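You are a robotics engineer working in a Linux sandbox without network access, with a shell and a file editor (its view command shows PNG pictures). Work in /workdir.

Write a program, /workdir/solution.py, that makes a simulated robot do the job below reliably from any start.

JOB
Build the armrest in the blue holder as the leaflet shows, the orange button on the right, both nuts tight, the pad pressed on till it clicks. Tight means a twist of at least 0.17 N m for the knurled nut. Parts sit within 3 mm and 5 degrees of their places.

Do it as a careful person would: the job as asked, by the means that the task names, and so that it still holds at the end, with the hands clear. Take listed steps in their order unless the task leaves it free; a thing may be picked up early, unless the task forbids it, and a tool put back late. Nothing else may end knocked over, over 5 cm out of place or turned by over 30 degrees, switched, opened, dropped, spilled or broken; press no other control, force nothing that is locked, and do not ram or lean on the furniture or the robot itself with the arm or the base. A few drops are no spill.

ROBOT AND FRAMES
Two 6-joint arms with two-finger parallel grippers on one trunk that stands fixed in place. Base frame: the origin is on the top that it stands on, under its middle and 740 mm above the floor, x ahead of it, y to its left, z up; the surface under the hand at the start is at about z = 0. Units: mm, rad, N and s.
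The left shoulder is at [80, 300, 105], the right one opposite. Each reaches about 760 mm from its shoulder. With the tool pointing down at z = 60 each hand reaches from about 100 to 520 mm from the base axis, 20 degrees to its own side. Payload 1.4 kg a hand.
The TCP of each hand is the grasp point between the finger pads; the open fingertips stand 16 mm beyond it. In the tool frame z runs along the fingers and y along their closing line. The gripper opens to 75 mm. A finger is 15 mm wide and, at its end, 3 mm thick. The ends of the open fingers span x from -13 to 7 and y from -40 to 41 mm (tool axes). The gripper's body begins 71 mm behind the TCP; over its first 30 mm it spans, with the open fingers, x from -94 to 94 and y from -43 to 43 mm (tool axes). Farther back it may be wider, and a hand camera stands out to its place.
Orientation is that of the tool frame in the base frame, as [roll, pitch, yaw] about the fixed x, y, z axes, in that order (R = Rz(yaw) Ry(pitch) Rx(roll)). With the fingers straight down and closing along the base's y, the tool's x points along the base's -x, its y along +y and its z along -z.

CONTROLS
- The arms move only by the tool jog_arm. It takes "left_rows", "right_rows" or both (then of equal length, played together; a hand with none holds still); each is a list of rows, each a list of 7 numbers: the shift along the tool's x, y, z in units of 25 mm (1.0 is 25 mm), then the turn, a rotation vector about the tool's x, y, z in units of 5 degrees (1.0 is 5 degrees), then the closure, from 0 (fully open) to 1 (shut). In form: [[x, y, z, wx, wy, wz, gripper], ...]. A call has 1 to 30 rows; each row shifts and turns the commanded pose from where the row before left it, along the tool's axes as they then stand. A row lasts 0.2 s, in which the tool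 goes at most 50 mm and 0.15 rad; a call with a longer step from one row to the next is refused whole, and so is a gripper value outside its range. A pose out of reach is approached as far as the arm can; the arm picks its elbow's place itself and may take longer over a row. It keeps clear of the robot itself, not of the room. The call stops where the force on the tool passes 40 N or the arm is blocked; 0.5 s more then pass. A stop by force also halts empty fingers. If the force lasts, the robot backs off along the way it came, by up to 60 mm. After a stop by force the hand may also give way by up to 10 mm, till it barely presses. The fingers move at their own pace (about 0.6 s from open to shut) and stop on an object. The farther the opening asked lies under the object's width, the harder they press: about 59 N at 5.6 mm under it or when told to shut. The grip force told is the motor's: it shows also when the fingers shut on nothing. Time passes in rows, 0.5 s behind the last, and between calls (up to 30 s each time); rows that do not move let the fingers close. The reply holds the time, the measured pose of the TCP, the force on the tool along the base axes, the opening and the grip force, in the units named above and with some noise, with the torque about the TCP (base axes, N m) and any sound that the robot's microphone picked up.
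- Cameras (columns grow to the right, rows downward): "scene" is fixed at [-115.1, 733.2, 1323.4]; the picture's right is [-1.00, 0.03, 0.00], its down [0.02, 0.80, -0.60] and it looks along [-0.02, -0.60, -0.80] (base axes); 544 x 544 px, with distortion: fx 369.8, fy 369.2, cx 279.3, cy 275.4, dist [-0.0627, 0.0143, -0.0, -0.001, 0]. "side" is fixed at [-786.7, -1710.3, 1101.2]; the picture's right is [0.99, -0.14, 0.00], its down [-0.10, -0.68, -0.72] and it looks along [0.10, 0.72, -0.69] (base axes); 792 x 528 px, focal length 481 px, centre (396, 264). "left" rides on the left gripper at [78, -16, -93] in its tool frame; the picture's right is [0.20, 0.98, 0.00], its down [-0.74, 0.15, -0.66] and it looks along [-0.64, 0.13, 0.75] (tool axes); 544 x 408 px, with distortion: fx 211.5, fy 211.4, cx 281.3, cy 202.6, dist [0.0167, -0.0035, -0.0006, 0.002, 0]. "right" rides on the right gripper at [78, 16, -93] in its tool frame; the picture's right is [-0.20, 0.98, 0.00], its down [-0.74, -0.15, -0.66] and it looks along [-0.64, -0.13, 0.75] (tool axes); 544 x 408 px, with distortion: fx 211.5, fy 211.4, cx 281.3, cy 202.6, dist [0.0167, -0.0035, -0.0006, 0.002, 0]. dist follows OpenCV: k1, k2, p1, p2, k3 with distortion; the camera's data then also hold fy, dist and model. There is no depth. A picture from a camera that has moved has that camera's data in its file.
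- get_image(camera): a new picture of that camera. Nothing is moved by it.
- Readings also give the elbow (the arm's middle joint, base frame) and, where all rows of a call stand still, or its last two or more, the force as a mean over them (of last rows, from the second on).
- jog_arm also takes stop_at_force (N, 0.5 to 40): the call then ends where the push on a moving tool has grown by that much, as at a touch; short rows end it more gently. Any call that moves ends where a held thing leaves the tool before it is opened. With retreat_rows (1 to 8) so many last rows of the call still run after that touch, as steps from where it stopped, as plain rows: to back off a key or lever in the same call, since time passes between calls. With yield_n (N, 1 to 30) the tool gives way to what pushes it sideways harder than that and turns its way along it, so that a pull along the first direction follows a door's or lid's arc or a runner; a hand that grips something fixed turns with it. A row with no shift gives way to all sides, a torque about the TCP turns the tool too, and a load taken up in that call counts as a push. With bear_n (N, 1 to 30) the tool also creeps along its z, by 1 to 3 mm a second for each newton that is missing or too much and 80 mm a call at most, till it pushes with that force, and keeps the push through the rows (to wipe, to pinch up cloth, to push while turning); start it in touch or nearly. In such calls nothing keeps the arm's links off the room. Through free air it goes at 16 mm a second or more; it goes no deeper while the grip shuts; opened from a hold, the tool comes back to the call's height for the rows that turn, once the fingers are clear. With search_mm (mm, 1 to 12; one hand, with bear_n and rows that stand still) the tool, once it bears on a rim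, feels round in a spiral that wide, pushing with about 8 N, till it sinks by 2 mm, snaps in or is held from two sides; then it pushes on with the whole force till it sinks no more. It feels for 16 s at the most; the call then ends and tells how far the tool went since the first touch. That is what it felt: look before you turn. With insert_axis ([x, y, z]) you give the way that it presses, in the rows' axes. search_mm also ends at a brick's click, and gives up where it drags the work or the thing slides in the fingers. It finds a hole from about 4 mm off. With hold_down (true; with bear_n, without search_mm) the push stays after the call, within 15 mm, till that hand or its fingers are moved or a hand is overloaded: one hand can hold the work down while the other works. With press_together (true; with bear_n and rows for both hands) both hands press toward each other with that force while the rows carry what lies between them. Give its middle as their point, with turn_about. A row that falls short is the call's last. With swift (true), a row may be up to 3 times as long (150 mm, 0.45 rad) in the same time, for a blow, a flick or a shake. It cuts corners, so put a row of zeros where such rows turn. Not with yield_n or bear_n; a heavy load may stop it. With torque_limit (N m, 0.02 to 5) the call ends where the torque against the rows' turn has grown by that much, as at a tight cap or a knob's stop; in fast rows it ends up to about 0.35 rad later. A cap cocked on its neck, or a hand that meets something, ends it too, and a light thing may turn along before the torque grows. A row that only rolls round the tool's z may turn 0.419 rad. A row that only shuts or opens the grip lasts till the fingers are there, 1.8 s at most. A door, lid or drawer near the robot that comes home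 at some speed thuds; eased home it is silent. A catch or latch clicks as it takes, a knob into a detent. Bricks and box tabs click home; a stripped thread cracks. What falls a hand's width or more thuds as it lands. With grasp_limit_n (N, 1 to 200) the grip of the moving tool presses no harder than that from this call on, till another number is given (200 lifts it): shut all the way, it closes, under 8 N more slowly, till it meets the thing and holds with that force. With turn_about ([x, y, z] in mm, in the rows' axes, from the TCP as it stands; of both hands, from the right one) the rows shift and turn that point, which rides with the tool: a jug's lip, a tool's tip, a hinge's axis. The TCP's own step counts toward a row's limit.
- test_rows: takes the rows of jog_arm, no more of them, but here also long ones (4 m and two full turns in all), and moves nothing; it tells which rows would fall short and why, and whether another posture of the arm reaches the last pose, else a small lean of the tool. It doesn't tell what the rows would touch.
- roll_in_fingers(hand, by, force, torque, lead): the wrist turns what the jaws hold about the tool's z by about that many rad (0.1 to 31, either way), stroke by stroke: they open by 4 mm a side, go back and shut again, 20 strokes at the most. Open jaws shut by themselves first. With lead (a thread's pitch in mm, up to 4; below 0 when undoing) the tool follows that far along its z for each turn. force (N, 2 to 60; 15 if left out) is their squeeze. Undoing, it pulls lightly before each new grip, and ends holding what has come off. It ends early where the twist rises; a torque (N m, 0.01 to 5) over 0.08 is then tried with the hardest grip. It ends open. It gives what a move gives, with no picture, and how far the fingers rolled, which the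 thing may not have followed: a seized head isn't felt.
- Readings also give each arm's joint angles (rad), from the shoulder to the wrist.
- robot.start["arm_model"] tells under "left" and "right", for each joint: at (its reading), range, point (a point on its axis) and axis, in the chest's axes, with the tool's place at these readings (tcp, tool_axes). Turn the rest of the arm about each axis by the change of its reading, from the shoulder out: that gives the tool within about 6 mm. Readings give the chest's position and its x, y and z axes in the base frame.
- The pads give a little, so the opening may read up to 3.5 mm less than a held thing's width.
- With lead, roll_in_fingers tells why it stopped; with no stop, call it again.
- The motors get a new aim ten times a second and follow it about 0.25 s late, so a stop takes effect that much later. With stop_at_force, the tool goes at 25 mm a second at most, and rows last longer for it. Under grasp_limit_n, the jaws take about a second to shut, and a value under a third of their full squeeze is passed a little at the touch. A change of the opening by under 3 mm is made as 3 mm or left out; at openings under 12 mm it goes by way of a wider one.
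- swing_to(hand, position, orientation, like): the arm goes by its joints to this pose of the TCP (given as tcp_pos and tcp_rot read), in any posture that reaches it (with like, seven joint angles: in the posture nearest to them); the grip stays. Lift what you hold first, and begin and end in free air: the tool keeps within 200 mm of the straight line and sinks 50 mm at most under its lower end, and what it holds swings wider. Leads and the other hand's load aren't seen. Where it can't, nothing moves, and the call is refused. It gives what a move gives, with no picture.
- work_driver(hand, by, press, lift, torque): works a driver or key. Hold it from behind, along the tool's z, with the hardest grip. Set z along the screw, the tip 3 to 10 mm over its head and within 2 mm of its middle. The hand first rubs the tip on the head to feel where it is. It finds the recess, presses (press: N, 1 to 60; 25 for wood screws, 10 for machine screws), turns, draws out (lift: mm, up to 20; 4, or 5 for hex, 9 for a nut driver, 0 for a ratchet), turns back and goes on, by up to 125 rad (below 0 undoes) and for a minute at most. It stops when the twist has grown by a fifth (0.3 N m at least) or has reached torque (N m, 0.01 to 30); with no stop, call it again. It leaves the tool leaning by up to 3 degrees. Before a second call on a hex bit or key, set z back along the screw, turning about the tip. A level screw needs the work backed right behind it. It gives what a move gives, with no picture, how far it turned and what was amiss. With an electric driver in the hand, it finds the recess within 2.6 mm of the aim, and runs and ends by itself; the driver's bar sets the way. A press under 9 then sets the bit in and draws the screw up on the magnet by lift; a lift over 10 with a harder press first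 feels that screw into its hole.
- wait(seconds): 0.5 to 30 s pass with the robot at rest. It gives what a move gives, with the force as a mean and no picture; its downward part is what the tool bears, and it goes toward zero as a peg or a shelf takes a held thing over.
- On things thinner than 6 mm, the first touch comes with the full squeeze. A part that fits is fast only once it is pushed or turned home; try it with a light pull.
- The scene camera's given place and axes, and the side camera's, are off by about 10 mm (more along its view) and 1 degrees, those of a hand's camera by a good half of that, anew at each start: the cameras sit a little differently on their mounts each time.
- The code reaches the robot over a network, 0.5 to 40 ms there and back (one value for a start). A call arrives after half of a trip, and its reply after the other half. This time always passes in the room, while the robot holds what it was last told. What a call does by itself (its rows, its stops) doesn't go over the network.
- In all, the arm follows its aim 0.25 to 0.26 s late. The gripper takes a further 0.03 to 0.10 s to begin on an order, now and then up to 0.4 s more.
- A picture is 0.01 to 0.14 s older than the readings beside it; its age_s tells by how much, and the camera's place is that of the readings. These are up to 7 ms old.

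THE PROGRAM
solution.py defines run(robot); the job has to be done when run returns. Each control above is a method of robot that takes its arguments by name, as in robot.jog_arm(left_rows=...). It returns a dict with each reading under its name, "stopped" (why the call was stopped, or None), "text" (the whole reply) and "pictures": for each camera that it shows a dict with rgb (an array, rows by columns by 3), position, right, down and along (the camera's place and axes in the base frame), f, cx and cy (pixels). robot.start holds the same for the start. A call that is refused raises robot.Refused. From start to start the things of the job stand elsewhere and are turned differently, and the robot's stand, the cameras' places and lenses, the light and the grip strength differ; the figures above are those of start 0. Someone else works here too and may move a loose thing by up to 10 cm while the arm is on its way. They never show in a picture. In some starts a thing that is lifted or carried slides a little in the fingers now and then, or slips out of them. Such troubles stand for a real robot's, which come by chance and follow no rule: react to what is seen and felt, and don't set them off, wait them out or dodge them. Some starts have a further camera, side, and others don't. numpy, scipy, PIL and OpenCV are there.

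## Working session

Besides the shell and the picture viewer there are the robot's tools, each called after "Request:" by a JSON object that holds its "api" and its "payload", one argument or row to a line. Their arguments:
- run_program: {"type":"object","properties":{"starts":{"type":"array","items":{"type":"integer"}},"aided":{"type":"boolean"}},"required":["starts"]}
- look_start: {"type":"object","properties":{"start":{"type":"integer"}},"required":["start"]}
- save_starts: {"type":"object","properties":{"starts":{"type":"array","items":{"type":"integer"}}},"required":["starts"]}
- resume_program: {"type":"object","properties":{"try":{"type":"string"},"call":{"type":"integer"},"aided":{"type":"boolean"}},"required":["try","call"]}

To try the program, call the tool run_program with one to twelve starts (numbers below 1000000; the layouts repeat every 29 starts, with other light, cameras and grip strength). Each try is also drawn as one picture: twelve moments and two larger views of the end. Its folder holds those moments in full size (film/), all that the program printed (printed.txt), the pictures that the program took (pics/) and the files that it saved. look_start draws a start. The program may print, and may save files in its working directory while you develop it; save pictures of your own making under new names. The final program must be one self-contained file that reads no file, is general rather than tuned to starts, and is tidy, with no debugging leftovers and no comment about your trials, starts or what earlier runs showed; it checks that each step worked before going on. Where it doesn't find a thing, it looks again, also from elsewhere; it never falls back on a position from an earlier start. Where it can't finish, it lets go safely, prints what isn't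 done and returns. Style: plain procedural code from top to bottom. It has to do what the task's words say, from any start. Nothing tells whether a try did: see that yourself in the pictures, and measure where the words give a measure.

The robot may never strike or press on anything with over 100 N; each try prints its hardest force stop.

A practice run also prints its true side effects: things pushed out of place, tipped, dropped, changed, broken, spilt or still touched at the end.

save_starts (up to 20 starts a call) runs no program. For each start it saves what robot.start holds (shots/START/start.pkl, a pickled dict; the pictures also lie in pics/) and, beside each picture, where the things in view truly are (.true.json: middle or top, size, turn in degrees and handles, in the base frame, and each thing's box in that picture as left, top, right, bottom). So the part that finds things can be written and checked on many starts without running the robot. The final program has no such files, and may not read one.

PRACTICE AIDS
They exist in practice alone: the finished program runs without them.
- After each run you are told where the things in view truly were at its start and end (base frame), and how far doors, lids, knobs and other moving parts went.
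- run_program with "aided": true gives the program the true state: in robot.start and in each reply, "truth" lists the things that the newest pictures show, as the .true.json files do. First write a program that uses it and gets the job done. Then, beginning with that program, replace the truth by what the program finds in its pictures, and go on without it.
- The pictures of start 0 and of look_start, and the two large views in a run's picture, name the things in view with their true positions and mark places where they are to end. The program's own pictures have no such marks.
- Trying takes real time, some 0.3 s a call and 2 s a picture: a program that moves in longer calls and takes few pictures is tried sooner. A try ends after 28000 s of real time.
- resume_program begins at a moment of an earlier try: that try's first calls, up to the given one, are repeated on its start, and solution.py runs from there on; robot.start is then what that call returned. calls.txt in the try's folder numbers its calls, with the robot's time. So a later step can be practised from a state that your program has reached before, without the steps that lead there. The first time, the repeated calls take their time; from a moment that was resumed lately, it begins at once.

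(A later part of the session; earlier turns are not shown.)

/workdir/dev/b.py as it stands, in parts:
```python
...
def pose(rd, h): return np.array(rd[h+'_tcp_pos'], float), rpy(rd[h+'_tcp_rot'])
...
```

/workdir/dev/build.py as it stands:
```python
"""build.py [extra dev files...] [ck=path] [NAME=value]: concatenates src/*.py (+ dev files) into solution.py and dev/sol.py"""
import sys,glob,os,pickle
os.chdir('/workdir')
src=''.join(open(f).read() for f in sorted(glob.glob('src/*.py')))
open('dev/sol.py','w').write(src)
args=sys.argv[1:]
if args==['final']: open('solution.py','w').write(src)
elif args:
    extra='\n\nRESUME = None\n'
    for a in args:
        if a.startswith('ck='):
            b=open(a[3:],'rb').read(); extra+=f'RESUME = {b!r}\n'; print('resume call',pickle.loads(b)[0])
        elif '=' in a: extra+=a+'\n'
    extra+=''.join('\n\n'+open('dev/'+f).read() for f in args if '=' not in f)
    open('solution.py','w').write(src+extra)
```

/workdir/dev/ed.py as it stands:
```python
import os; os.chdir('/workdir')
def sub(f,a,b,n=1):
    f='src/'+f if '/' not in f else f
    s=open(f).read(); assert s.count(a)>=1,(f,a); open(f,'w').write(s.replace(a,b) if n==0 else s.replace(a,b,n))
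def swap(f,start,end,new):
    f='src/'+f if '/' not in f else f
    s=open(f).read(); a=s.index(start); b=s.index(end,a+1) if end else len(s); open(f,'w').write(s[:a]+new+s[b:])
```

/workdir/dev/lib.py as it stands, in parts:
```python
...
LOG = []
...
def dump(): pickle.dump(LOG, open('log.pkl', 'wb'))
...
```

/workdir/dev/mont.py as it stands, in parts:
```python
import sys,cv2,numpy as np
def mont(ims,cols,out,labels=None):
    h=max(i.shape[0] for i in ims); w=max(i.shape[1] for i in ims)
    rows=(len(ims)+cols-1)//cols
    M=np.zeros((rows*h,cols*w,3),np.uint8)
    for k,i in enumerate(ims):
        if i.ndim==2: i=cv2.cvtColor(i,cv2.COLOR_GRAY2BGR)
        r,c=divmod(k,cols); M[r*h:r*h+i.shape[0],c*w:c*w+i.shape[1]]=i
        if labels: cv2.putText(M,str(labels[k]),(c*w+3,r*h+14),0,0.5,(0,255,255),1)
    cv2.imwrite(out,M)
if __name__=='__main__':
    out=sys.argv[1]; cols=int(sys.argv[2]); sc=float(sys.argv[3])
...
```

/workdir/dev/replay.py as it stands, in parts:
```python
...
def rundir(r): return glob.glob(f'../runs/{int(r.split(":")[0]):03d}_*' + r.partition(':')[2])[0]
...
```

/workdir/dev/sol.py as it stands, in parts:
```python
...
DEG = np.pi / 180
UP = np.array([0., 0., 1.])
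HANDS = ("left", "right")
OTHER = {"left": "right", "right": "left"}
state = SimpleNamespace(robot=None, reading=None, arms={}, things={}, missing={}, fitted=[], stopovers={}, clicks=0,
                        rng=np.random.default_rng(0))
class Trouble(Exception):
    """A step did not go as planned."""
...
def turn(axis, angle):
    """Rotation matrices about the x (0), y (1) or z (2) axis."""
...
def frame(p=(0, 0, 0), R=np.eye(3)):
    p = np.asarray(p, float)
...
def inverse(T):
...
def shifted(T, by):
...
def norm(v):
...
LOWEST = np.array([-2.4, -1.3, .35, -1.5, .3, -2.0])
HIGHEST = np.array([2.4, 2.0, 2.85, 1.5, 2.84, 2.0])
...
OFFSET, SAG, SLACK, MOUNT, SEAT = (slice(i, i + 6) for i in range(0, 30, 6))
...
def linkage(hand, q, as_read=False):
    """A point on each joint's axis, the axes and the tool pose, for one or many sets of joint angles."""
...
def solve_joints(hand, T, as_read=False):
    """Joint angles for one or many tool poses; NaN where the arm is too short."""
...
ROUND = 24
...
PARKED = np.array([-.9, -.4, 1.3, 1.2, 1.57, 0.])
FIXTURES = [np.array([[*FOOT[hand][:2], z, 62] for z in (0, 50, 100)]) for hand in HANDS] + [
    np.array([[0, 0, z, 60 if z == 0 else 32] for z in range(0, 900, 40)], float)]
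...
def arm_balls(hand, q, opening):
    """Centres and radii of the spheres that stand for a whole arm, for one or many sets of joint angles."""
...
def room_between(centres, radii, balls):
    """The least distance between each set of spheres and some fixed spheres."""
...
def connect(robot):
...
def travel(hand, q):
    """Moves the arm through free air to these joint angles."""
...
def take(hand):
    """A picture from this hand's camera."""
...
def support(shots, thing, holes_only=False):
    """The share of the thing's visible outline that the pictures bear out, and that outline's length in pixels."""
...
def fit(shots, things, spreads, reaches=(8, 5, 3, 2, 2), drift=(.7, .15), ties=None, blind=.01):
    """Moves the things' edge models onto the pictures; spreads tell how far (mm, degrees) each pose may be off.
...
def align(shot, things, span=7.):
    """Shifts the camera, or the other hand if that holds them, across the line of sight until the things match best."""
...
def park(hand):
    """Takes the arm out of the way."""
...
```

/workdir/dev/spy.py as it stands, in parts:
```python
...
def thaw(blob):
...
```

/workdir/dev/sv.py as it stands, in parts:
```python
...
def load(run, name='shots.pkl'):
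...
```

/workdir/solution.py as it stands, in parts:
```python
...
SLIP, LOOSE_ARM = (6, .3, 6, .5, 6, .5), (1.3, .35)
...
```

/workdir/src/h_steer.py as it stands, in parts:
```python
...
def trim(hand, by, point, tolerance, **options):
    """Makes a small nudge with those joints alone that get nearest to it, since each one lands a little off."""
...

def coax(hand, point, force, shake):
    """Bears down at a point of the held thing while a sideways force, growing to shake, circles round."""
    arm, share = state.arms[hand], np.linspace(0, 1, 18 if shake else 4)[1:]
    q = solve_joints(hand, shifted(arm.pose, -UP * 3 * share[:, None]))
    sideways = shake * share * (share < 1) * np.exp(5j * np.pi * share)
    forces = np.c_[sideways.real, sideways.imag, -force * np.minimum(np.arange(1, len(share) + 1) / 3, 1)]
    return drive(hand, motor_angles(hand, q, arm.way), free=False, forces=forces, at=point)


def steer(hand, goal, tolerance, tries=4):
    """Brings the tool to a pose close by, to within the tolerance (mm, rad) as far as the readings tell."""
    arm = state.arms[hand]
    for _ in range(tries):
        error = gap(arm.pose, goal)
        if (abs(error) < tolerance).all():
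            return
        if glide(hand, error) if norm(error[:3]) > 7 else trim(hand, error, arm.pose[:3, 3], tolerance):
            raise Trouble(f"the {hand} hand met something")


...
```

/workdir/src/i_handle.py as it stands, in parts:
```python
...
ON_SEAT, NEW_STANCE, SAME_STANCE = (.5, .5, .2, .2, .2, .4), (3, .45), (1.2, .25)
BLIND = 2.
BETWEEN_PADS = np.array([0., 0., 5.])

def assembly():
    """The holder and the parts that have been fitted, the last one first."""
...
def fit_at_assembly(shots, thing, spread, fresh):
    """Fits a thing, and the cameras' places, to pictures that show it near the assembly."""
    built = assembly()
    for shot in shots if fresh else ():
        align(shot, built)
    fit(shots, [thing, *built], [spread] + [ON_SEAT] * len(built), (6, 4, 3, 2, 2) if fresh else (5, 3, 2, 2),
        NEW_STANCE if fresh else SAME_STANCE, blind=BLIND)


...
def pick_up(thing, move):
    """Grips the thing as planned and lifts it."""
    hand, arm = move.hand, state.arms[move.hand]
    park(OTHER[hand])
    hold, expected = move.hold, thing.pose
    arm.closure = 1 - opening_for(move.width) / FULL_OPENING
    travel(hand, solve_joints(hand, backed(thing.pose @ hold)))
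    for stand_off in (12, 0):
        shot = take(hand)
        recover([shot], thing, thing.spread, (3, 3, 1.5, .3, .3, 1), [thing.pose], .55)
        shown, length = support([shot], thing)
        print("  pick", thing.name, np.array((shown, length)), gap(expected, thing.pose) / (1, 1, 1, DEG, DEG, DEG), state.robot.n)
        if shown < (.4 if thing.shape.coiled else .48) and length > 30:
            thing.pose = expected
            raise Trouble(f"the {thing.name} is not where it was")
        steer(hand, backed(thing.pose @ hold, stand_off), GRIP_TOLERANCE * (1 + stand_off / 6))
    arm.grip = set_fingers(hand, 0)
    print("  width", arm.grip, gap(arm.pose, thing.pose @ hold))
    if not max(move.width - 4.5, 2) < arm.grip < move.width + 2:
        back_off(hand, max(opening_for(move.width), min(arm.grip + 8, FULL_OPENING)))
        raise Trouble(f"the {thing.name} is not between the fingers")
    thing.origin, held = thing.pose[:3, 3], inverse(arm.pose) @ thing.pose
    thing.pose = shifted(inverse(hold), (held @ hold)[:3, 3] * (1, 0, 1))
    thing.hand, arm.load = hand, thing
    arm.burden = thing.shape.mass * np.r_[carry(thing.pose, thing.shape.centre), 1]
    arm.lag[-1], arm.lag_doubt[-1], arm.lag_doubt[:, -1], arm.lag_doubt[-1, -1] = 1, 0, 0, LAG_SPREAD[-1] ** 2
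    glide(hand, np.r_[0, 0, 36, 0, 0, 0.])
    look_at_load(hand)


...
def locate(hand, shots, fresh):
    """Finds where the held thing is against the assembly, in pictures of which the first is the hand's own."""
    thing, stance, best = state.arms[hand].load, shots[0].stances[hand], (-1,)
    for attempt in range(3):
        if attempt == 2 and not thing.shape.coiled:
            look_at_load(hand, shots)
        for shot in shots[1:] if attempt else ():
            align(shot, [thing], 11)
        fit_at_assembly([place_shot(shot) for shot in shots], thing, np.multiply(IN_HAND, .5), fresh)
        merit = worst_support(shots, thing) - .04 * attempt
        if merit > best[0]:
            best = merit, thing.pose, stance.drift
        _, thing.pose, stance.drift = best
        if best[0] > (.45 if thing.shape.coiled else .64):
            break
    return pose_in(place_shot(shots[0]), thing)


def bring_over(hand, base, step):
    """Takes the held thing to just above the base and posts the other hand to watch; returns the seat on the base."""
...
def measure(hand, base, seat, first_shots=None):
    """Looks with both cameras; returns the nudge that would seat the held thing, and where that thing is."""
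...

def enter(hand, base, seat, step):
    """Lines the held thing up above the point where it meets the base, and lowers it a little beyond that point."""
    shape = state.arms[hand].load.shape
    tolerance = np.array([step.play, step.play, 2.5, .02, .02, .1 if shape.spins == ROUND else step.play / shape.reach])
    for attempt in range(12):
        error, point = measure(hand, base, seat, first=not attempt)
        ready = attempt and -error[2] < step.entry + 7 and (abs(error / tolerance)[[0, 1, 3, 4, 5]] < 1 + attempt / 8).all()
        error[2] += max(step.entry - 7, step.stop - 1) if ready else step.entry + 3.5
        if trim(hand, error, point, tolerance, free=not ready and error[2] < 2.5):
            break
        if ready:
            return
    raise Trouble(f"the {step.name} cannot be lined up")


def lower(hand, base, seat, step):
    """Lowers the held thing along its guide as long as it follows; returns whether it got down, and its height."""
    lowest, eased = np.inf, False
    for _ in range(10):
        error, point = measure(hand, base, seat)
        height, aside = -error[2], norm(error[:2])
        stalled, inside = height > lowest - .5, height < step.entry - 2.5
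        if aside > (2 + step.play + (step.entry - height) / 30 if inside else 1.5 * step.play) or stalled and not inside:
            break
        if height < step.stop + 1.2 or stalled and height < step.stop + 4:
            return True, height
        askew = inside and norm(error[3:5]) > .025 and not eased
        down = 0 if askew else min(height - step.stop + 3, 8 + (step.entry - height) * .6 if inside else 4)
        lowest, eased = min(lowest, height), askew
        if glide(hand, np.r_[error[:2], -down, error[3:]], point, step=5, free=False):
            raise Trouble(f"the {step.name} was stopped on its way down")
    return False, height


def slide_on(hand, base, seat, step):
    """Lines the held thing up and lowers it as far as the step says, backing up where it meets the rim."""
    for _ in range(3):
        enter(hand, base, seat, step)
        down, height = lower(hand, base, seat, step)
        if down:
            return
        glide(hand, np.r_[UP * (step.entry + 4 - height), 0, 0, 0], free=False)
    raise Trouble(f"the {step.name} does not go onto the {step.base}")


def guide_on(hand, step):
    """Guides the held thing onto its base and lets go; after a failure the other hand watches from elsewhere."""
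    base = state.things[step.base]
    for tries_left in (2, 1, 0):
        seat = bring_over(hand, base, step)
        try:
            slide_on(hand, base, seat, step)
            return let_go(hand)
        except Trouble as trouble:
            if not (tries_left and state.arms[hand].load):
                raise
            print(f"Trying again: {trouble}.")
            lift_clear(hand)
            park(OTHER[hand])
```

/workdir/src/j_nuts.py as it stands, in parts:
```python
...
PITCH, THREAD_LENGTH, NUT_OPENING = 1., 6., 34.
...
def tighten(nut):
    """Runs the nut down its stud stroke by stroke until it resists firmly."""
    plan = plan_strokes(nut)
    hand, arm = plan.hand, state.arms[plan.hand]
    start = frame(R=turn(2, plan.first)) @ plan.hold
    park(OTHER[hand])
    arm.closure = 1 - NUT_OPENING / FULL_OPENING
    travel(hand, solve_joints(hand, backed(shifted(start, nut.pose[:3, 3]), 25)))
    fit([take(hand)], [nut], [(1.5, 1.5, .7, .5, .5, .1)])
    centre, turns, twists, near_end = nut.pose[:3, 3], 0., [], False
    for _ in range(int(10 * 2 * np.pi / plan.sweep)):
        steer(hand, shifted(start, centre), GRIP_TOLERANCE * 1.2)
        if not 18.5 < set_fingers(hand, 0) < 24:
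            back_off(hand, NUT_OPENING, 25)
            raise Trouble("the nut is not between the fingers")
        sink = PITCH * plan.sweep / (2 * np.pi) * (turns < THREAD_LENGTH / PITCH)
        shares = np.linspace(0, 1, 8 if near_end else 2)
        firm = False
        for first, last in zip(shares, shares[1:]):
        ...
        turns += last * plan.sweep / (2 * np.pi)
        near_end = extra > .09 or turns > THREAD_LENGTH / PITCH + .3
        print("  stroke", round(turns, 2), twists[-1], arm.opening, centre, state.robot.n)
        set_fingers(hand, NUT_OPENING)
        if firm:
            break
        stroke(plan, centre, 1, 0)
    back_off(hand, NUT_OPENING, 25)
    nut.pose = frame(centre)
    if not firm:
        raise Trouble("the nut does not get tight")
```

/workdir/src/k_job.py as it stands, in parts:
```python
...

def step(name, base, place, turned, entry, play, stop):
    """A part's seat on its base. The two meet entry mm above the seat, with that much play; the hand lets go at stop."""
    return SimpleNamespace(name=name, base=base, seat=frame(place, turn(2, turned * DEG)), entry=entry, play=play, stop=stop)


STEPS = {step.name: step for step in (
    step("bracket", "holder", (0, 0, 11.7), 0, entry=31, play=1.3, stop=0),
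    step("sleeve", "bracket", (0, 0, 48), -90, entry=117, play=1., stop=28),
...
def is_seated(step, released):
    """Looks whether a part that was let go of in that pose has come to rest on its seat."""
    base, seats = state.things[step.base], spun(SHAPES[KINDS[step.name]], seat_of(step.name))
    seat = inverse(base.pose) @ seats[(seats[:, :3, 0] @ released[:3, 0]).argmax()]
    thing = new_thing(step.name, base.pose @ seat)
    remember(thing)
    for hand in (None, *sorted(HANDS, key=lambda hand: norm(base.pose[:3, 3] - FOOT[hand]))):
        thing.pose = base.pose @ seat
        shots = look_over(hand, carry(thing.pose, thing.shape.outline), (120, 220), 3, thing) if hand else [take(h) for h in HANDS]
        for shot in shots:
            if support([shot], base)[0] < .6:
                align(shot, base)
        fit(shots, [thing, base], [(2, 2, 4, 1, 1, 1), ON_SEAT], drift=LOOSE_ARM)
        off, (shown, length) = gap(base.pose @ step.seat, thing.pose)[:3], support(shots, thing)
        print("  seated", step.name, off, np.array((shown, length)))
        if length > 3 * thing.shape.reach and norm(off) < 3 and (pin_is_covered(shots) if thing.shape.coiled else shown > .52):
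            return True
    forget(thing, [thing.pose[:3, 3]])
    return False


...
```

```bash
cd /workdir; cat > dev/e.py <<'EOF'
from ed import *
sub('i_handle.py','BLIND = 2.\n','')
sub('i_handle.py','''    built = assembly()
    for shot in shots if fresh else ():
        align(shot, built)
    fit(shots, [thing, *built], [spread] + [ON_SEAT] * len(built), (6, 4, 3, 2, 2) if fresh else (5, 3, 2, 2),
        NEW_STANCE if fresh else SAME_STANCE, blind=BLIND)
''','''    built = [part for part in assembly() if part is not thing]
    for shot in shots if fresh else ():
        align(shot, built)
    fit(shots, [thing, *built], [spread] + [ON_SEAT] * len(built), (7, 6, 5, 4, 3, 2, 2) if fresh else (5, 3, 2, 2),
        NEW_STANCE if fresh else SAME_STANCE, blind=.3)


def as_reached(shot, pose):
    """A pose that the picture shows, in terms of the joint readings of the arm that took it."""
    stance = shot.stances[shot.hand]
    return linkage(shot.hand, stance.q)[2] @ inverse(stance.pose) @ pose
''')
sub('i_handle.py','''            raise Trouble(f"the {thing.name} is not where it was")
        steer(''','''            raise Trouble(f"the {thing.name} is not where it was")
        thing.pose, arm.stance.drift = as_reached(shot, thing.pose), np.zeros(6)
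        steer(''')
swap('i_handle.py','def enter(hand','def lower(hand','''def enter(hand, base, seat, step, shots):
    """Lines the held thing up above the point where it meets the base, and lowers it a little beyond that point."""
    shape = state.arms[hand].load.shape
    tolerance = np.array([step.play, step.play, 2.5, .02, .02, .1 if shape.spins == ROUND else step.play / shape.reach])
    for attempt in range(12):
        error, point = measure(hand, base, shifted(seat, (step.ahead, 0, 0)), None if attempt else shots)
        high = -error[2] > step.entry + 7
        ready = attempt and not high and (abs(error / tolerance)[[0, 1, 3, 4, 5]] < 1 + attempt / 8).all()
        error[2] += max(step.entry - 7, step.stop - 1) if ready else step.entry + 3.5
        tolerance[2] = 1.2 if high else 2.5
        if trim(hand, error, point, tolerance, free=not ready and error[2] < 2.5):
            break
        if ready:
            return
    raise Trouble(f"the {step.name} cannot be lined up")


''')
sub('i_handle.py','stalled and height < step.stop + 4:','stalled and height < step.stop + min(4, step.entry / 3):')
sub('i_handle.py','''def slide_on(hand, base, seat, step):''','''def slide_on(hand, base, seat, step, shots):''')
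sub('i_handle.py','''    for _ in range(3):
        enter(hand, base, seat, step)
''','''    for attempt in range(3):
        enter(hand, base, seat, step, None if attempt else shots)
''')
sub('i_handle.py','''        seat = bring_over(hand, base, step)
        try:
            slide_on(hand, base, seat, step)''','''        seat, shots = bring_over(hand, base, step)
        try:
            slide_on(hand, base, seat, step, shots)''')
sub('k_job.py','''def step(name, base, place, turned, entry, play, stop):
    """A part's seat on its base. The two meet entry mm above the seat, with that much play; the hand lets go at stop."""
    return SimpleNamespace(name=name, base=base, seat=frame(place, turn(2, turned * DEG)), entry=entry, play=play, stop=stop)
''','''def step(name, base, place, turned, entry, play, stop, ahead=0):
    """A part's seat on its base. The two meet entry mm above the seat, with that much play; the hand lets go at stop.

    Where the base is open to the front, the part enters it that far ahead.
    """
    return SimpleNamespace(name=name, base=base, seat=frame(place, turn(2, turned * DEG)), entry=entry, play=play, stop=stop,
                           ahead=ahead)
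''')
sub('k_job.py','entry=31, play=1.3, stop=0)','entry=31, play=1.1, stop=0, ahead=1.5)')
sub('k_job.py','''        for shot in shots:
            if support([shot], base)[0] < .6:
                align(shot, base)
        fit(shots, [thing, base], [(2, 2, 4, 1, 1, 1), ON_SEAT], drift=LOOSE_ARM)
''','''        fit_at_assembly(shots, thing, (2, 2, 4, 1, 1, 1), fresh=True)
''')
sub('k_job.py','''if thing.shape.coiled else shown > .52):
            return True''','''if thing.shape.coiled else shown > .52):
            thing.pose = base.pose @ seat
            return True''')
sub('j_nuts.py','''    fit([take(hand)], [nut], [(1.5, 1.5, .7, .5, .5, .1)])
    centre, turns, twists, near_end = nut.pose[:3, 3], 0., [], False
''','''    shot = take(hand)
    fit_at_assembly([shot], nut, (.7, .7, .5, .5, .5, .1), fresh=True)
    centre, turns, twists, near_end = as_reached(shot, nut.pose)[:3, 3], 0., [], False
''')
sub('j_nuts.py','''    nut.pose = frame(centre)
''','''    nut.pose = shifted(nut.pose, -UP * min(turns * PITCH, THREAD_LENGTH))
''')
swap('h_steer.py','def coax(','def steer(','')
EOF
cd dev && python e.py && cd .. && python dev/build.py && grep -n "robot's body\|SHORT" runs/032_start123/log.txt | head; grep -n "move\|Trying" runs/032_start123/log.txt | tail -30; cat dev/body.py
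```

```text
207:   SHORT 680 out of reach, approached as far as the arm can: row 2 (row 2: the arm would meet the robot's body; short by 7.0 mm and 0.0 rad)
213:   SHORT 694 out of reach, approached as far as the arm can: row 4 (row 4: the arm would meet the robot's body; short by 7.0 mm and 0.0 rad)
220:   SHORT 711 out of reach, approached as far as the arm can: row 2 (row 2: the arm would meet the robot's body; short by 5.0 mm and 0.0 rad)
222:   SHORT 719 out of reach, approached as far as the arm can: row 7 (row 7: the arm would meet the robot's body; short by 5.0 mm and 0.087 rad)
227:   SHORT 725 out of reach, approached as far as the arm can: row 4 (row 4: the arm would meet the robot's body; short by 8.0 mm and 0.0 rad)
233:   SHORT 739 out of reach, approached as far as the arm can: row 4 (row 4: the arm would meet the robot's body; short by 5.0 mm and 0.0 rad)
239:   SHORT 753 out of reach, approached as far as the arm can: row 3 (row 3: the arm would meet the robot's body; short by 5.0 mm and 0.0 rad)
245:   SHORT 767 out of reach, approached as far as the arm can: row 3 (row 3: the arm would meet the robot's body; short by 5.0 mm and 0.0 rad)
247:   SHORT 775 out of reach, approached as far as the arm can: row 26 (row 26: the arm would meet the robot's body; short by 10.0 mm and 0.105 rad)
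252:   SHORT 782 out of reach, approached as far as the arm can: row 4 (row 4: the arm would meet the robot's body; short by 7.0 mm and 0.0 rad)
148:move cover right 4.2 47.0 None [-0.71  0.   -0.71]
168:move first nut left 4.9 21.8 None [-0.57  0.   -0.82]
205:move second nut left 5.1 21.8 None [-0.64  0.   -0.77]
208:Trying again: the left hand met something.
211:move second nut left 8.0 21.8 None [-0.64  0.   -0.77]
214:Trying again: the left hand met something.
217:move second nut left 4.9 21.8 None [-0.64  0.   -0.77]
221:Trying again: the left hand met something.
225:move second nut left 7.9 21.8 None [-0.64  0.   -0.77]
228:Trying again: the left hand met something.
231:move second nut left 8.0 21.8 None [-0.64  0.   -0.77]
234:Trying again: the left hand met something.
237:move second nut left 5.0 21.8 None [-0.64  0.   -0.77]
240:Trying again: the left hand met something.
243:move second nut left 5.5 21.8 None [-0.57  0.   -0.82]
246:Trying again: the left hand met something.
250:move second nut left 4.4 21.8 None [-0.64  0.   -0.77]
253:Trying again: the left hand met something.
256:move second nut left 4.6 21.8 None [-0.64  0.   -0.77]
259:Trying again: the left hand met something.
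262:move second nut left 4.7 21.8 None [-0.64  0.   -0.77]
265:Trying again: the left hand met something.
268:move second nut left 7.9 21.8 None [-0.64  0.   -0.77]
271:Trying again: the left hand met something.
274:move second nut left 4.5 21.8 None [-0.64  0.   -0.77]
277:Trying again: the left hand met something.
280:move second nut left 4.1 21.8 None [-0.64  0.   -0.77]
283:Trying again: the left hand met something.
286:move second nut left 4.5 21.8 None [-0.64  0.   -0.77]
290:Trying again: the left hand met something.
exec(open('replay.py').read().split("if __name__")[0])
C=[]
for run in ('31:117','31:127','31:122','31:116'):
    d=rundir(run); F=pickle.load(open(d+'/log.pkl','rb'))[1]
    for rec in F:
        sh=pickle.loads(rec['shots'])
        if len(sh)!=2: continue
        for k,s in enumerate(sh):
            s=SimpleNamespace(**s); far=s.stances[OTHER[s.hand]]; thaw(rec['state']); P=linkage(far.hand,far.q)[0]
            px,seen=project(s,P[[3,4]])
            if seen.all() and (px[:,0]>60).all() and (px[:,0]<480).all() and (px[:,1]>40).all(): C.append((d,rec,k,px,np.round(far.q,1)))
seen=set(); ims=[]
for d,rec,k,px,q in C:
    key=(d,tuple(np.round(q*2)))
    if key in seen: continue
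    seen.add(key); s=restore(d,rec)[0][k]; far=s.stances[OTHER[s.hand]]
    im=cv2.resize((255*(s.rgb[:,:,::-1]/255.)**.55).astype(np.uint8),None,fx=1,fy=1)
    c,r=arm_balls(far.hand,far.q,far.opening)
    for x,rr in zip(c,r):
        if rr<20: continue
        v=unit(x-s.pose[:3,3]); a=unit(np.cross(v,UP)); b=np.cross(v,a); t=np.linspace(0,2*np.pi,40)[:,None]
        p,ok=project(s,x+rr*(np.cos(t)*a+np.sin(t)*b))
        for u in p[ok]: cv2.circle(im,tuple(u.round().astype(int)),0,(0,255,0) if rr>30 else (0,160,255),-1)
    ims.append(im[::-1,::-1].copy())
print(len(C),len(ims)); mont([cv2.resize(ims[i],None,fx=1.4,fy=1.4) for i in (1,2,5,7,10,12)],2,'../view/a.png',list(range(9)))
```

```bash
cd /workdir/dev; cat replay.py | head -40; cat calls.py; cat > t.py <<'EOF'
exec(open('replay.py').read().split("if __name__")[0])
np.set_printoptions(precision=2,suppress=True,linewidth=160)
d=rundir('32:123'); LOG,F=pickle.load(open(d+'/log.pkl','rb'))
thaw(open(d+'/ck_first_nut.pkl','rb').read())
for e in LOG:
    if 'meet' in e['r'].get('text',''):
        r=e['r']; h='left'
        T=frame(r[h+'_tcp_pos'],Rotation.from_euler('xyz',r[h+'_tcp_rot']).as_matrix()); m=solve_joints(h,T,True)
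        T2=frame(r['right_tcp_pos'],Rotation.from_euler('xyz',r['right_tcp_rot']).as_matrix()); m2=solve_joints('right',T2,True)
        sv=[state.arms[x].errors.copy() for x in HANDS]
        for x in HANDS: state.arms[x].errors[SEAT]=0
        c,rad=arm_balls(h,m,r['left_width'])
        ob=np.column_stack(arm_balls('right',m2,75))
        out=[]
        for nm,B in (('mast',FIXTURES[2]),('rfoot',FIXTURES[1]),('rarm',ob)):
            D=norm(c[:,None]-B[:,:3])-rad[:,None]-B[:,3]; i,j=np.unravel_index(D.argmin(),D.shape); out.append((nm,round(D.min()),int(i-len(c)),c[i].round(),B[j].round()))
        for x,s in zip(HANDS,sv): state.arms[x].errors=s
        print(e['n'],m,out)
EOF
OPENBLAS_NUM_THREADS=1 python t.py | head -5
```

```text
"""replay.py RUN n1 n2 ...: overlays of the logged fits whose last picture has these call numbers"""
import sys, glob, os
src=open('sol.py').read(); exec(src); exec(open('lib.py').read()); exec(open('spy.py').read())
from mont import mont
def rundir(r): return glob.glob(f'../runs/{int(r.split(":")[0]):03d}_*' + r.partition(':')[2])[0]
_P={}
def picture(d, n, hand):
    if d not in _P:
        calls=[x['n'] for x in pickle.load(open(d+'/log.pkl','rb'))[0] if x['name']=='get_image']
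        files=sorted([f for f in glob.glob(d+'/pics/*.png') if int(os.path.basename(f).split('_')[0])>0], key=lambda f:int(os.path.basename(f).split('_')[0]))
        _P[d]=dict(zip(calls[::-1],files[::-1]))
    assert hand in _P[d][n]
    return cv2.imread(_P[d][n])[:,:,::-1].copy()
def restore(d, rec):
    thaw(rec['state'])
    shots=[SimpleNamespace(**s) for s in pickle.loads(rec['shots'])]
    for s in shots:
        s.rgb=picture(d,s.n,s.hand)[:FREE_ROWS+10]; s.tones=tones_of(s.rgb); s.maps={}
        for z in s.stances.values(): z.burden=getattr(z,'burden',np.r_[0,0,0,getattr(z,'mass',0)])
        place_shot(s)
    return shots,[state.things.get(n) for n in rec['things']]
if __name__=='__main__':
    d=rundir(sys.argv[1]); LOG,F=pickle.load(open(d+'/log.pkl','rb'))
    print([(f['n'],f['things'][0] if f['things'] else '') for f in F] if len(sys.argv)<3 else '')
    ims=[];lab=[]
    for n in sys.argv[2:]:
        rec=[f for f in F if f['n']==int(n.rstrip('br'))][-1]
        shots,things=restore(d,rec)
        if n[-1]=='r': _fit(shots,things,rec['spreads'],**rec['kw'])
        elif n[-1]!='b':
            for t,p in zip(things,rec['after']): t.pose=p
            for h,x in rec['drift'].items(): shots[-1].stances[h].drift=x
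        for s in shots:
            place_shot(s); ims.append(draw(s,things,s=1.75)); lab.append(f'{n} {s.hand}')
    if ims: mont(ims,2,'../view/a.png',lab)
"""calls.py RUN first last: command lag and unusual text of the calls"""
exec(open('replay.py').read().split("if __name__")[0])
d=rundir(sys.argv[1]); L,F=pickle.load(open(d+'/log.pkl','rb'))
thaw(F[0]['state'])
for x in L:
    if not int(sys.argv[2])<=x['n']<=int(sys.argv[3]) or x['name']=='get_image': continue
    r=x['r']
    odd=[l for l in r['text'].split('\n') if not l.startswith(('t:','left_','right_','chest','left joints','right joints'))]
    hs=[h for h in HANDS if x['kw'].get(h+'_rows') or x['kw'].get('hand')==h] or HANDS
    for h in hs:
        T=frame(r[h+'_tcp_pos'],Rotation.from_euler('xyz',r[h+'_tcp_rot']).as_matrix())
        print(x['n'],r['t'],h[0],len(x['kw'].get(h+'_rows',[])),'m',solve_joints(h,T,True),'p',r[h+'_tcp_pos'],'F',r[h+'_ft_force'],r[h+'_ft_torque'],r[h+'_width'],r[h+'_gripper_force'],*odd)
680 [ 1.43  0.3   1.89  0.18  1.41 -0.16] [('mast', 29, -12, array([101.,   5., 288.]), array([  0.,   0., 280.,  32.])), ('rfoot', 59, -46, array([  72., -173.,  133.]), array([  60., -300.,  100.,   62.])), ('rarm', 54, -42, array([  71., -168.,  169.]), array([  51., -288.,  186.,   50.]))]
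694 [ 1.35  0.44  1.71  0.36  1.05 -0.65] [('mast', 53, -10, array([118.,  40., 328.]), array([  0.,   0., 320.,  32.])), ('rfoot', 46, -71, array([ 125., -204.,  125.]), array([  60., -300.,  100.,   62.])), ('rarm', 50, -40, array([ 110., -188.,  161.]), array([  51., -288.,  186.,   50.]))]
711 [ 1.33  0.57  1.54  0.54  0.93 -0.93] [('mast', 59, -10, array([130.,  10., 316.]), array([  0.,   0., 320.,  32.])), ('rfoot', 27, -71, array([ 116., -218.,  111.]), array([  60., -300.,  100.,   62.])), ('rarm', 36, -39, array([ 119., -214.,  147.]), array([  61., -301.,  145.,   50.]))]
719 [-0.91 -0.43  1.31  1.13  1.53 -0.04] [('mast', 140, -7, array([ -5., 217., 382.]), array([  0.,   0., 400.,  32.])), ('rfoot', 471, -2, array([ 16., 244., 305.]), array([  60., -300.,  100.,   62.])), ('rarm', 266, -2, array([ 16., 244., 305.]), array([115., -89., 233.,  38.]))]
725 [ 1.36  0.42  1.74  0.34  1.11 -0.56] [('mast', 50, -11, array([121.,  10., 306.]), array([  0.,   0., 320.,  32.])), ('rfoot', 50, -71, array([ 126., -200.,  122.]), array([  60., -300.,  100.,   62.])), ('rarm', 53, -40, array([ 110., -186.,  158.]), array([  51., -288.,  186.,   50.]))]
```

```bash
cd /workdir; ls runs/032_start123/film | head -20; cd dev; OPENBLAS_NUM_THREADS=1 python t.py | tail -n +6 | cut -c1-330 | head -14; grep -h "SHORT" ../runs/0[23]*/log.txt | grep -o "row [0-9]*: [a-z' ]*" | cut -d: -f2 | sort | uniq -c
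```

```text
00_0s.png
01_38s.png
02_124s.png
03_185s.png
04_266s.png
05_379s.png
06_589s.png
07_812s.png
08_1007s.png
09_1186s.png
10_1475s.png
11_1654s.png
739 [ 1.35  0.46  1.7   0.37  1.06 -0.65] [('mast', 52, -10, array([119.,  36., 324.]), array([  0.,   0., 320.,  32.])), ('rfoot', 45, -71, array([ 126., -204.,  117.]), array([  60., -300.,  100.,   62.])), ('rarm', 52, -40, array([ 111., -189.,  153.]), array([  51., -288.,  186.,   50.]))]
753 [ 1.37  0.4   1.78  0.28  1.16 -0.49] [('mast', 47, -11, array([117.,  15., 303.]), array([  0.,   0., 320.,  32.])), ('rfoot', 53, -71, array([ 129., -197.,  119.]), array([  60., -300.,  100.,   62.])), ('rarm', 56, -41, array([  92., -175.,  155.]), array([  50., -288.,  185.,   50.]))]
767 [ 1.38  0.46  1.63  0.46  1.17 -0.57] [('mast', 45, -10, array([111.,  33., 333.]), array([  0.,   0., 320.,  32.])), ('rfoot', 44, -71, array([ 126., -208.,  125.]), array([  60., -300.,  100.,   62.])), ('rarm', 43, -40, array([ 108., -197.,  161.]), array([  51., -288.,  186.,   50.]))]
775 [-0.87 -0.41  1.3   1.13  1.56 -0.02] [('mast', 145, -7, array([ -6., 222., 384.]), array([  0.,   0., 400.,  32.])), ('rfoot', 474, -3, array([ 27., 261., 266.]), array([  60., -300.,  100.,   62.])), ('rarm', 290, -1, array([  5., 234., 347.]), array([ 128., -108.,  244.,   38.]))]
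782 [ 1.34  0.48  1.67  0.41  1.02 -0.72] [('mast', 54, -10, array([122.,  32., 325.]), array([  0.,   0., 320.,  32.])), ('rfoot', 42, -71, array([ 125., -208.,  120.]), array([  60., -300.,  100.,   62.])), ('rarm', 49, -39, array([ 127., -204.,  156.]), array([  51., -288.,  186.,   50.]))]
796 [ 1.35  0.46  1.68  0.4   1.03 -0.69] [('mast', 54, -10, array([121.,  34., 326.]), array([  0.,   0., 320.,  32.])), ('rfoot', 44, -71, array([ 125., -205.,  119.]), array([  60., -300.,  100.,   62.])), ('rarm', 51, -40, array([ 110., -189.,  155.]), array([  50., -287.,  185.,   50.]))]
811 [ 1.35  0.46  1.71  0.38  1.05 -0.66] [('mast', 52, -10, array([118.,  36., 325.]), array([  0.,   0., 320.,  32.])), ('rfoot', 44, -71, array([ 123., -203.,  117.]), array([  60., -300.,  100.,   62.])), ('rarm', 52, -40, array([ 108., -188.,  153.]), array([  51., -288.,  186.,   50.]))]
826 [ 1.36  0.43  1.73  0.35  1.08 -0.61] [('mast', 51, -10, array([116.,  41., 326.]), array([  0.,   0., 320.,  32.])), ('rfoot', 47, -71, array([ 125., -201.,  120.]), array([  60., -300.,  100.,   62.])), ('rarm', 52, -40, array([ 110., -187.,  156.]), array([  50., -287.,  185.,   50.]))]
840 [ 1.39  0.35  1.81  0.25  1.22 -0.4 ] [('mast', 41, -11, array([110.,  25., 312.]), array([  0.,   0., 320.,  32.])), ('rfoot', 56, -92, array([ 120., -197.,   59.]), array([  60., -300.,   50.,   62.])), ('rarm', 52, -41, array([  90., -175.,  171.]), array([  50., -287.,  185.,   50.]))]
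856 [ 1.35  0.45  1.7   0.36  1.05 -0.65] [('mast', 52, -10, array([118.,  37., 326.]), array([  0.,   0., 320.,  32.])), ('rfoot', 43, -71, array([ 124., -206.,  123.]), array([  60., -300.,  100.,   62.])), ('rarm', 49, -40, array([ 109., -191.,  159.]), array([  52., -289.,  186.,   50.]))]
872 [ 1.35  0.51  1.64  0.43  1.   -0.75] [('mast', 54, -10, array([123.,  24., 319.]), array([  0.,   0., 320.,  32.])), ('rfoot', 35, -71, array([ 120., -211.,  112.]), array([  60., -300.,  100.,   62.])), ('rarm', 44, -39, array([ 123., -208.,  149.]), array([  61., -302.,  145.,   50.]))]
      3  the arm can't take that pose from this posture
     19  the arm would meet the robot's body
```

View /workdir/start0/pics/000_scene.png

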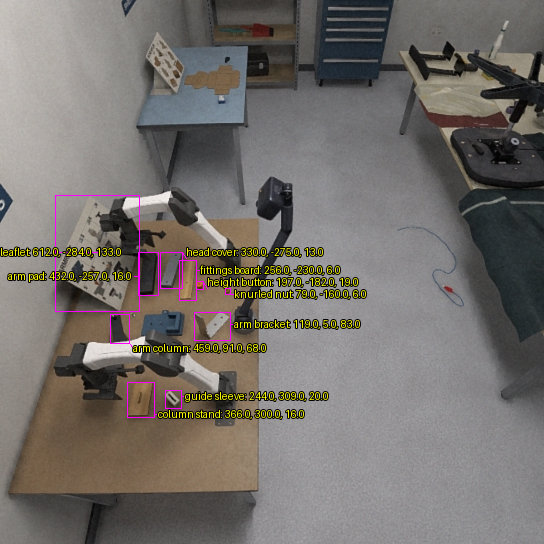

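```bash
cd /workdir; cat > dev/x_body.py <<'EOF'
def run(robot):
    connect(robot); state.missing = {}
    for h in HANDS: park(h)
    out = []; rng = np.random.default_rng(1)
    for hand in HANDS:
        arm = state.arms[hand]
        for q0 in (.2, .9):
            travel(hand, np.array([q0, -.2, 1.3, 1.2, 1.57, 0.]))
            q = rng.uniform(LOWEST + .1, HIGHEST - .1, (60000, 6)); q[:, 0] = rng.uniform(q0 - .6, q0 + 1.3, len(q))
            c, r = arm_balls(hand, q, 40)
            other = state.arms[OTHER[hand]]; ob = np.column_stack(arm_balls(other.hand, other.q, 75))
            ok = ((c[..., 2] - r).min(-1) > 0) & (linkage(hand, q)[2][:, 2, 2] < .2)
            q, c = q[ok][:9000], c[ok][:9000]
            room = np.array([room_between(c, r, FIXTURES[2]), room_between(c, r, FIXTURES[HANDS.index(other.hand)]), room_between(c[:, :-13], r[:-13], FIXTURES[HANDS.index(hand)]), room_between(c[:, 1::2], r[1::2], ob[-13:])])
            for k in range(4):
                pick = np.flatnonzero((room[k] > -10) & (room[k] < 80) & (np.delete(room, [k] + ([1] if k == 3 else [3] if k == 1 else []), 0).min(0) > 80))[:60 if k in (0, 1) else 25]
                for i in pick:
                    T = linkage(hand, q[i], as_read=True)[2]; s = inverse(arm.command) @ T
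                    row = [*s[:3, 3] / 25, *Rotation.from_matrix(s[:3, :3]).as_rotvec() / (5 * DEG), 1 - 40 / 75]
                    try: t = robot.test_rows(**{hand + '_rows': [row]})['text']
                    except robot.Refused as e: t = 'REF ' + str(e)
                    out.append((hand, k, q[i], room[:, i], t))
        park(hand)
    pickle.dump(out, open('body.pkl', 'wb')); print(len(out), out[0][-1], out[5][-1])
EOF
python dev/build.py lib.py x_body.py; head -20 dev/lib.py
```

```text
import pickle, time
LOG = []
ERR0 = {'left': np.r_[np.array([1.67, .39, -.05, -2.55, .54, -.88]) * DEG, USUAL_ERRORS[6:18], -4.37, -.46, -6.56, np.array([.07, -.15, .22]) * DEG, -3.42, -.78, 2.03, -.06 * DEG, -.78 * DEG, 0],
        'right': np.r_[np.array([-2.04, .04, .25, 2.27, -2.17, -.28]) * DEG, USUAL_ERRORS[6:18], -3.95, -2.48, 2.3, np.array([-.2, -.41, -.03]) * DEG, 1.92, -1.98, -2.8, -.12 * DEG, -.59 * DEG, 0]}
TRUE0 = inverse(frame((.3, -1.63, 0), turn(2, 1.406 * DEG)))
NAMES = {'arm bracket': 'bracket', 'guide sleeve': 'sleeve', 'arm column': 'column', 'height button': 'button', 'button spring': 'spring', 'head cover': 'cover',
         'knurled nut': 'nut', 'arm pad': 'pad', 'column stand': 'stand', 'fittings board': 'board', 'leaflet': 'leaflet'}
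np.set_printoptions(precision=2, suppress=True, linewidth=170)
def truth_things(truth):
    out = {}
    if isinstance(truth, dict): truth = truth['things']
    for t in truth:
        k = NAMES[t['name']]; sh = SHAPES[k]
        R = turn(2, (t['yaw'] + (90 if k == 'bracket' else 0)) * DEG)
        name = k if k != 'nut' or 'nut' not in out else 'nut2'
        out[name] = SimpleNamespace(name=name, shape=sh, pose=frame(np.array(t['centre']) - R @ sh.middle, R), hand=None)
    return out
def dump(): pickle.dump(LOG, open('log.pkl', 'wb'))
def load_shots(L):
    """shots from a log of pictures with readings"""
```

Request:
{"api": "run_program", "payload": {
  "starts": [0]
}}

```text
start 0: the program ran to its end; ended at 30 s after 583 calls; force stops 0; side effects: none; picture: runs/035_start0/film.png
truly, at the start (base frame, mm): arm bracket middle [119.0, 5.0, 83.0], turned 143.0 degrees; guide sleeve middle [244.0, 309.0, 20.0], turned -43.0 degrees; arm column middle [459.0, 91.0, 68.0], turned 111.0 degrees; height button middle [197.0, -182.0, 19.0], turned 134.0 degrees; button spring middle [463.0, -51.0, 6.0], turned -73.0 degrees; head cover middle [330.0, -275.0, 13.0], turned -97.0 degrees; knurled nut middle [79.0, -160.0, 6.0], turned -83.0 degrees; knurled nut middle [168.0, -373.0, 6.0], turned 104.0 degrees; arm pad middle [432.0, -257.0, 16.0], turned -85.0 degrees; column stand middle [366.0, 300.0, 16.0], turned -90.0 degrees; fittings board middle [256.0, -230.0, 6.0], turned -90.0 degrees; leaflet middle [612.0, -284.0, 133.0], turned -92.0 degrees
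truly, at the end (base frame, mm): arm bracket middle [119.0, 5.0, 83.0], turned 143.0 degrees; guide sleeve middle [244.0, 309.0, 20.0], turned -43.0 degrees; arm column middle [459.0, 91.0, 68.0], turned 111.0 degrees; height button middle [197.0, -182.0, 19.0], turned 134.0 degrees; head cover middle [330.0, -275.0, 13.0], turned -97.0 degrees; knurled nut middle [79.0, -160.0, 6.0], turned -83.0 degrees; knurled nut middle [168.0, -373.0, 6.0], turned 104.0 degrees; arm pad middle [432.0, -257.0, 16.0], turned -85.0 degrees
575 every row is in reach every row is in reach
```

```bash
cd /workdir/dev; cat > t.py <<'EOF'
exec(open('replay.py').read().split("if __name__")[0])
import collections,re
O=pickle.load(open('../runs/035_start0/body.pkl','rb'))
print(collections.Counter((k,re.sub(r'[-\d.]+','#',t)[:110]) for h,k,q,r,t in O))
thaw(open('../runs/032_start123/ck_first_nut.pkl','rb').read())
for a in state.arms.values(): a.errors[SEAT]=0
for k in range(4):
    print('cat',k)
    rows=[]
    for h,kk,q,r,t in O:
        if kk!=k or ('body' not in t and 'every' not in t): continue
        c,rad=arm_balls(h,q,40)
        if k==3: B=np.column_stack(arm_balls(OTHER[h],PARKED,75))[-13:]
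        else: B=FIXTURES[[2,HANDS.index(OTHER[h]),HANDS.index(h)][k]]
        if k==2: c,rad=c[:-13],rad[:-13]
        D=norm(c[:,None]-B[:,:3])-rad[:,None]-B[:,3]; i,j=np.unravel_index(D.argmin(),D.shape)
        m=re.search(r'short by ([\d.]+)',t)
        rows.append((round(r[k]),'X'+m.group(1)[:-2] if m else '.',int(i-len(c)),int(B[j,2])))
    print(' '.join(f'{a}{b}'+(f'({c},{d})' if b!='.' else '') for a,b,c,d in sorted(rows)))
EOF
OPENBLAS_NUM_THREADS=1 python t.py
```

```text
Counter({(0, 'every row is in reach'): 179, (1, 'every row is in reach'): 130, (3, 'every row is in reach'): 95, (2, 'every row is in reach'): 83, (0, "left hand would fall short: row # (row #: the arm would meet the robot's body; short by # mm and # rad; no cle"): 19, (0, "right hand would fall short: row # (row #: the arm would meet the robot's body; short by # mm and # rad; no cl"): 15, (0, 'right hand would fall short: row # (row #: joint # at its end (# is at the shoulder); short by # mm and # rad;'): 12, (0, 'left hand would fall short: row # (row #: joint # at its end (# is at the shoulder); short by # mm and # rad; '): 11, (2, "right hand would fall short: row # (row #: the arm would meet the robot's body; short by # mm and # rad; no cl"): 8, (2, "left hand would fall short: row # (row #: the arm would meet the robot's body; short by # mm and # rad; no cle"): 4, (2, 'right hand would fall short: row # (row #: joint # at its end (# is at the shoulder); short by # mm and # rad;'): 4, (0, "left hand would fall short: row # (row #: the arm would meet the robot's body; short by # mm and # rad; anothe"): 3, (1, 'right hand would fall short: row # (row #: the arm would meet the other arm; short by # mm and # rad; no clear'): 3, (3, 'left hand would fall short: row # (row #: the arm would meet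 the other arm; short by # mm and # rad; no clear '): 2, (3, 'right hand would fall short: row # (row #: joint # at its end (# is at the shoulder); short by # mm and # rad;'): 2, (1, 'left hand would fall short: row # (row #: joint # at its end (# is at the shoulder); short by # mm and # rad; '): 1, (3, 'left hand would fall short: row # (row #: joint # at its end (# is at the shoulder); short by # mm and # rad; '): 1, (2, 'left hand would fall short: row # (row #: joint # at its end (# is at the shoulder); short by # mm and # rad; '): 1, (1, 'right hand would fall short: row # (row #: joint # at its end (# is at the shoulder); short by # mm and # rad;'): 1, (0, "right hand would fall short: row # (row #: the arm would meet the robot's body; short by # mm and # rad; anoth"): 1})
cat 0
-10X60(-41,320) -9X16(-27,280) -8. -8X166(-24,600) -7. -7X12(-19,0) -7X17(-92,0) -6X23(-58,200) -4X21(-42,120) -3. -3. -3. -2. -2X429(-7,240) -1X21(-90,0) 0. 0. 0. 0X6(-15,320) 1. 2. 2X116(-19,480) 2X82(-25,280) 4. 4. 4. 4. 5. 5X126(-27,240) 5X269(-10,320) 6. 7. 7. 7. 7. 7. 7X114(-18,200) 7X331(-9,320) 8X233(-9,360) 9. 9. 9. 9X103(-15,560) 10. 12. 12X367(-8,320) 15. 16. 16. 16. 17. 18. 19. 20. 20. 20. 21. 21. 21. 21. 21X174(-13,400) 22. 22. 24. 24. 24. 24X69(-24,520) 25X151(-24,440) 25X170(-13,440) 26. 26. 27. 27. 28. 28. 28X244(-9,360) 29. 29. 30. 30. 30X157(-12,440) 31. 31. 32. 33. 33. 33. 34. 34. 34. 34. 34. 34X388(-8,320) 35X224(-12,280) 36. 36. 36. 36X295(-10,360) 37. 37. 37. 38. 38. 38. 39. 39X221(-24,200) 40. 40. 40. 41. 42. 42X343(-9,320) 42X44(-27,320) 43. 43. 43. 44. 44X100(-24,400) 44X161(-24,560) 45. 45. 47. 48. 48. 48. 49. 49X241(-9,320) 50. 50. 50. 50X326(-11,280) 51. 51. 51. 51. 51. 52. 52. 52. 53. 53. 53X327(-13,240) 54. 54. 54. 54. 54. 54. 54X301(-10,360) 55. 55. 55. 55. 55.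 56. 56X360(-8,320) 57. 58. 58. 59. 59. 60. 60. 60. 61. 62. 63. 63. 63. 64. 65. 65. 66. 66. 66. 67. 67. 67. 67. 68. 69. 69. 69. 70. 70. 70. 70. 70. 71. 71. 72. 73. 74. 74. 74. 74. 74. 74. 75. 75. 75. 75. 75. 75. 76. 76. 76. 77. 77. 78. 78. 79. 79. 79. 79. 80. 80.
cat 1
-4. -1. 6. 13. 13. 15. 15. 16. 18. 19. 19. 21. 23. 24. 24. 24. 25. 26. 26. 26. 28. 29. 30. 30. 32. 32. 32. 33. 34. 35. 35. 37. 38. 40. 40. 42. 42. 42. 43. 43. 43. 43. 44. 44. 45. 45. 45. 46. 47. 47. 48. 48. 50. 51. 51. 51. 52. 53. 54. 54. 54. 54. 55. 55. 56. 56. 57. 57. 58. 58. 58. 58. 58. 59. 59. 59. 60. 60. 61. 61. 61. 62. 62. 62. 62. 63. 65. 66. 67. 67. 67. 67. 68. 68. 68. 68. 68. 68. 69. 69. 70. 70. 72. 72. 73. 74. 74. 74. 74. 75. 75. 76. 76. 76. 76. 77. 77. 77. 77. 78. 78. 78. 78. 78. 79. 79. 79. 79. 80. 80.
cat 2
-10X35(-6,100) -9X50(-17,100) -7X55(-6,100) -6X31(-17,100) -5X12(-7,100) -4. -2. -1. -1X20(-6,100) 0. 1. 2X13(-17,100) 2X9(-6,50) 3X27(-6,100) 4. 5. 5. 6X20(-22,100) 7. 9. 9X21(-30,100) 12. 12. 12. 12. 12. 12X3(-14,100) 13. 13. 13. 14. 15. 17. 18. 19. 20. 22. 23. 25. 27. 28. 30. 30. 31. 32. 32. 33. 35. 35. 35. 38. 41. 41. 44. 46. 47. 47. 48. 50. 53. 53. 54. 54. 55. 56. 57. 58. 58. 59. 59. 61. 61. 62. 62. 63. 63. 65. 65. 66. 66. 66. 67. 69. 69. 70. 72. 72. 73. 74. 74. 75. 77. 77. 79. 80.
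cat 3
-1. 1. 8. 8. 10. 12. 17. 20. 22. 23. 26. 27. 27. 28. 29. 30. 30. 30. 31. 33. 34. 34. 34. 35. 36. 37. 39. 39. 40. 40. 43. 43. 46. 46. 46. 47. 47. 49. 50. 51. 52. 52. 52. 53. 53. 53. 55. 56. 57. 57. 59. 60. 61. 62. 62. 62. 62. 64. 64. 66. 66. 67. 67. 68. 70. 70. 70. 70. 71. 71. 72. 72. 73. 73. 73. 73. 74. 75. 75. 76. 76. 76. 76. 77. 77. 77. 78. 78. 78. 79. 79. 79. 79. 80. 80.
```

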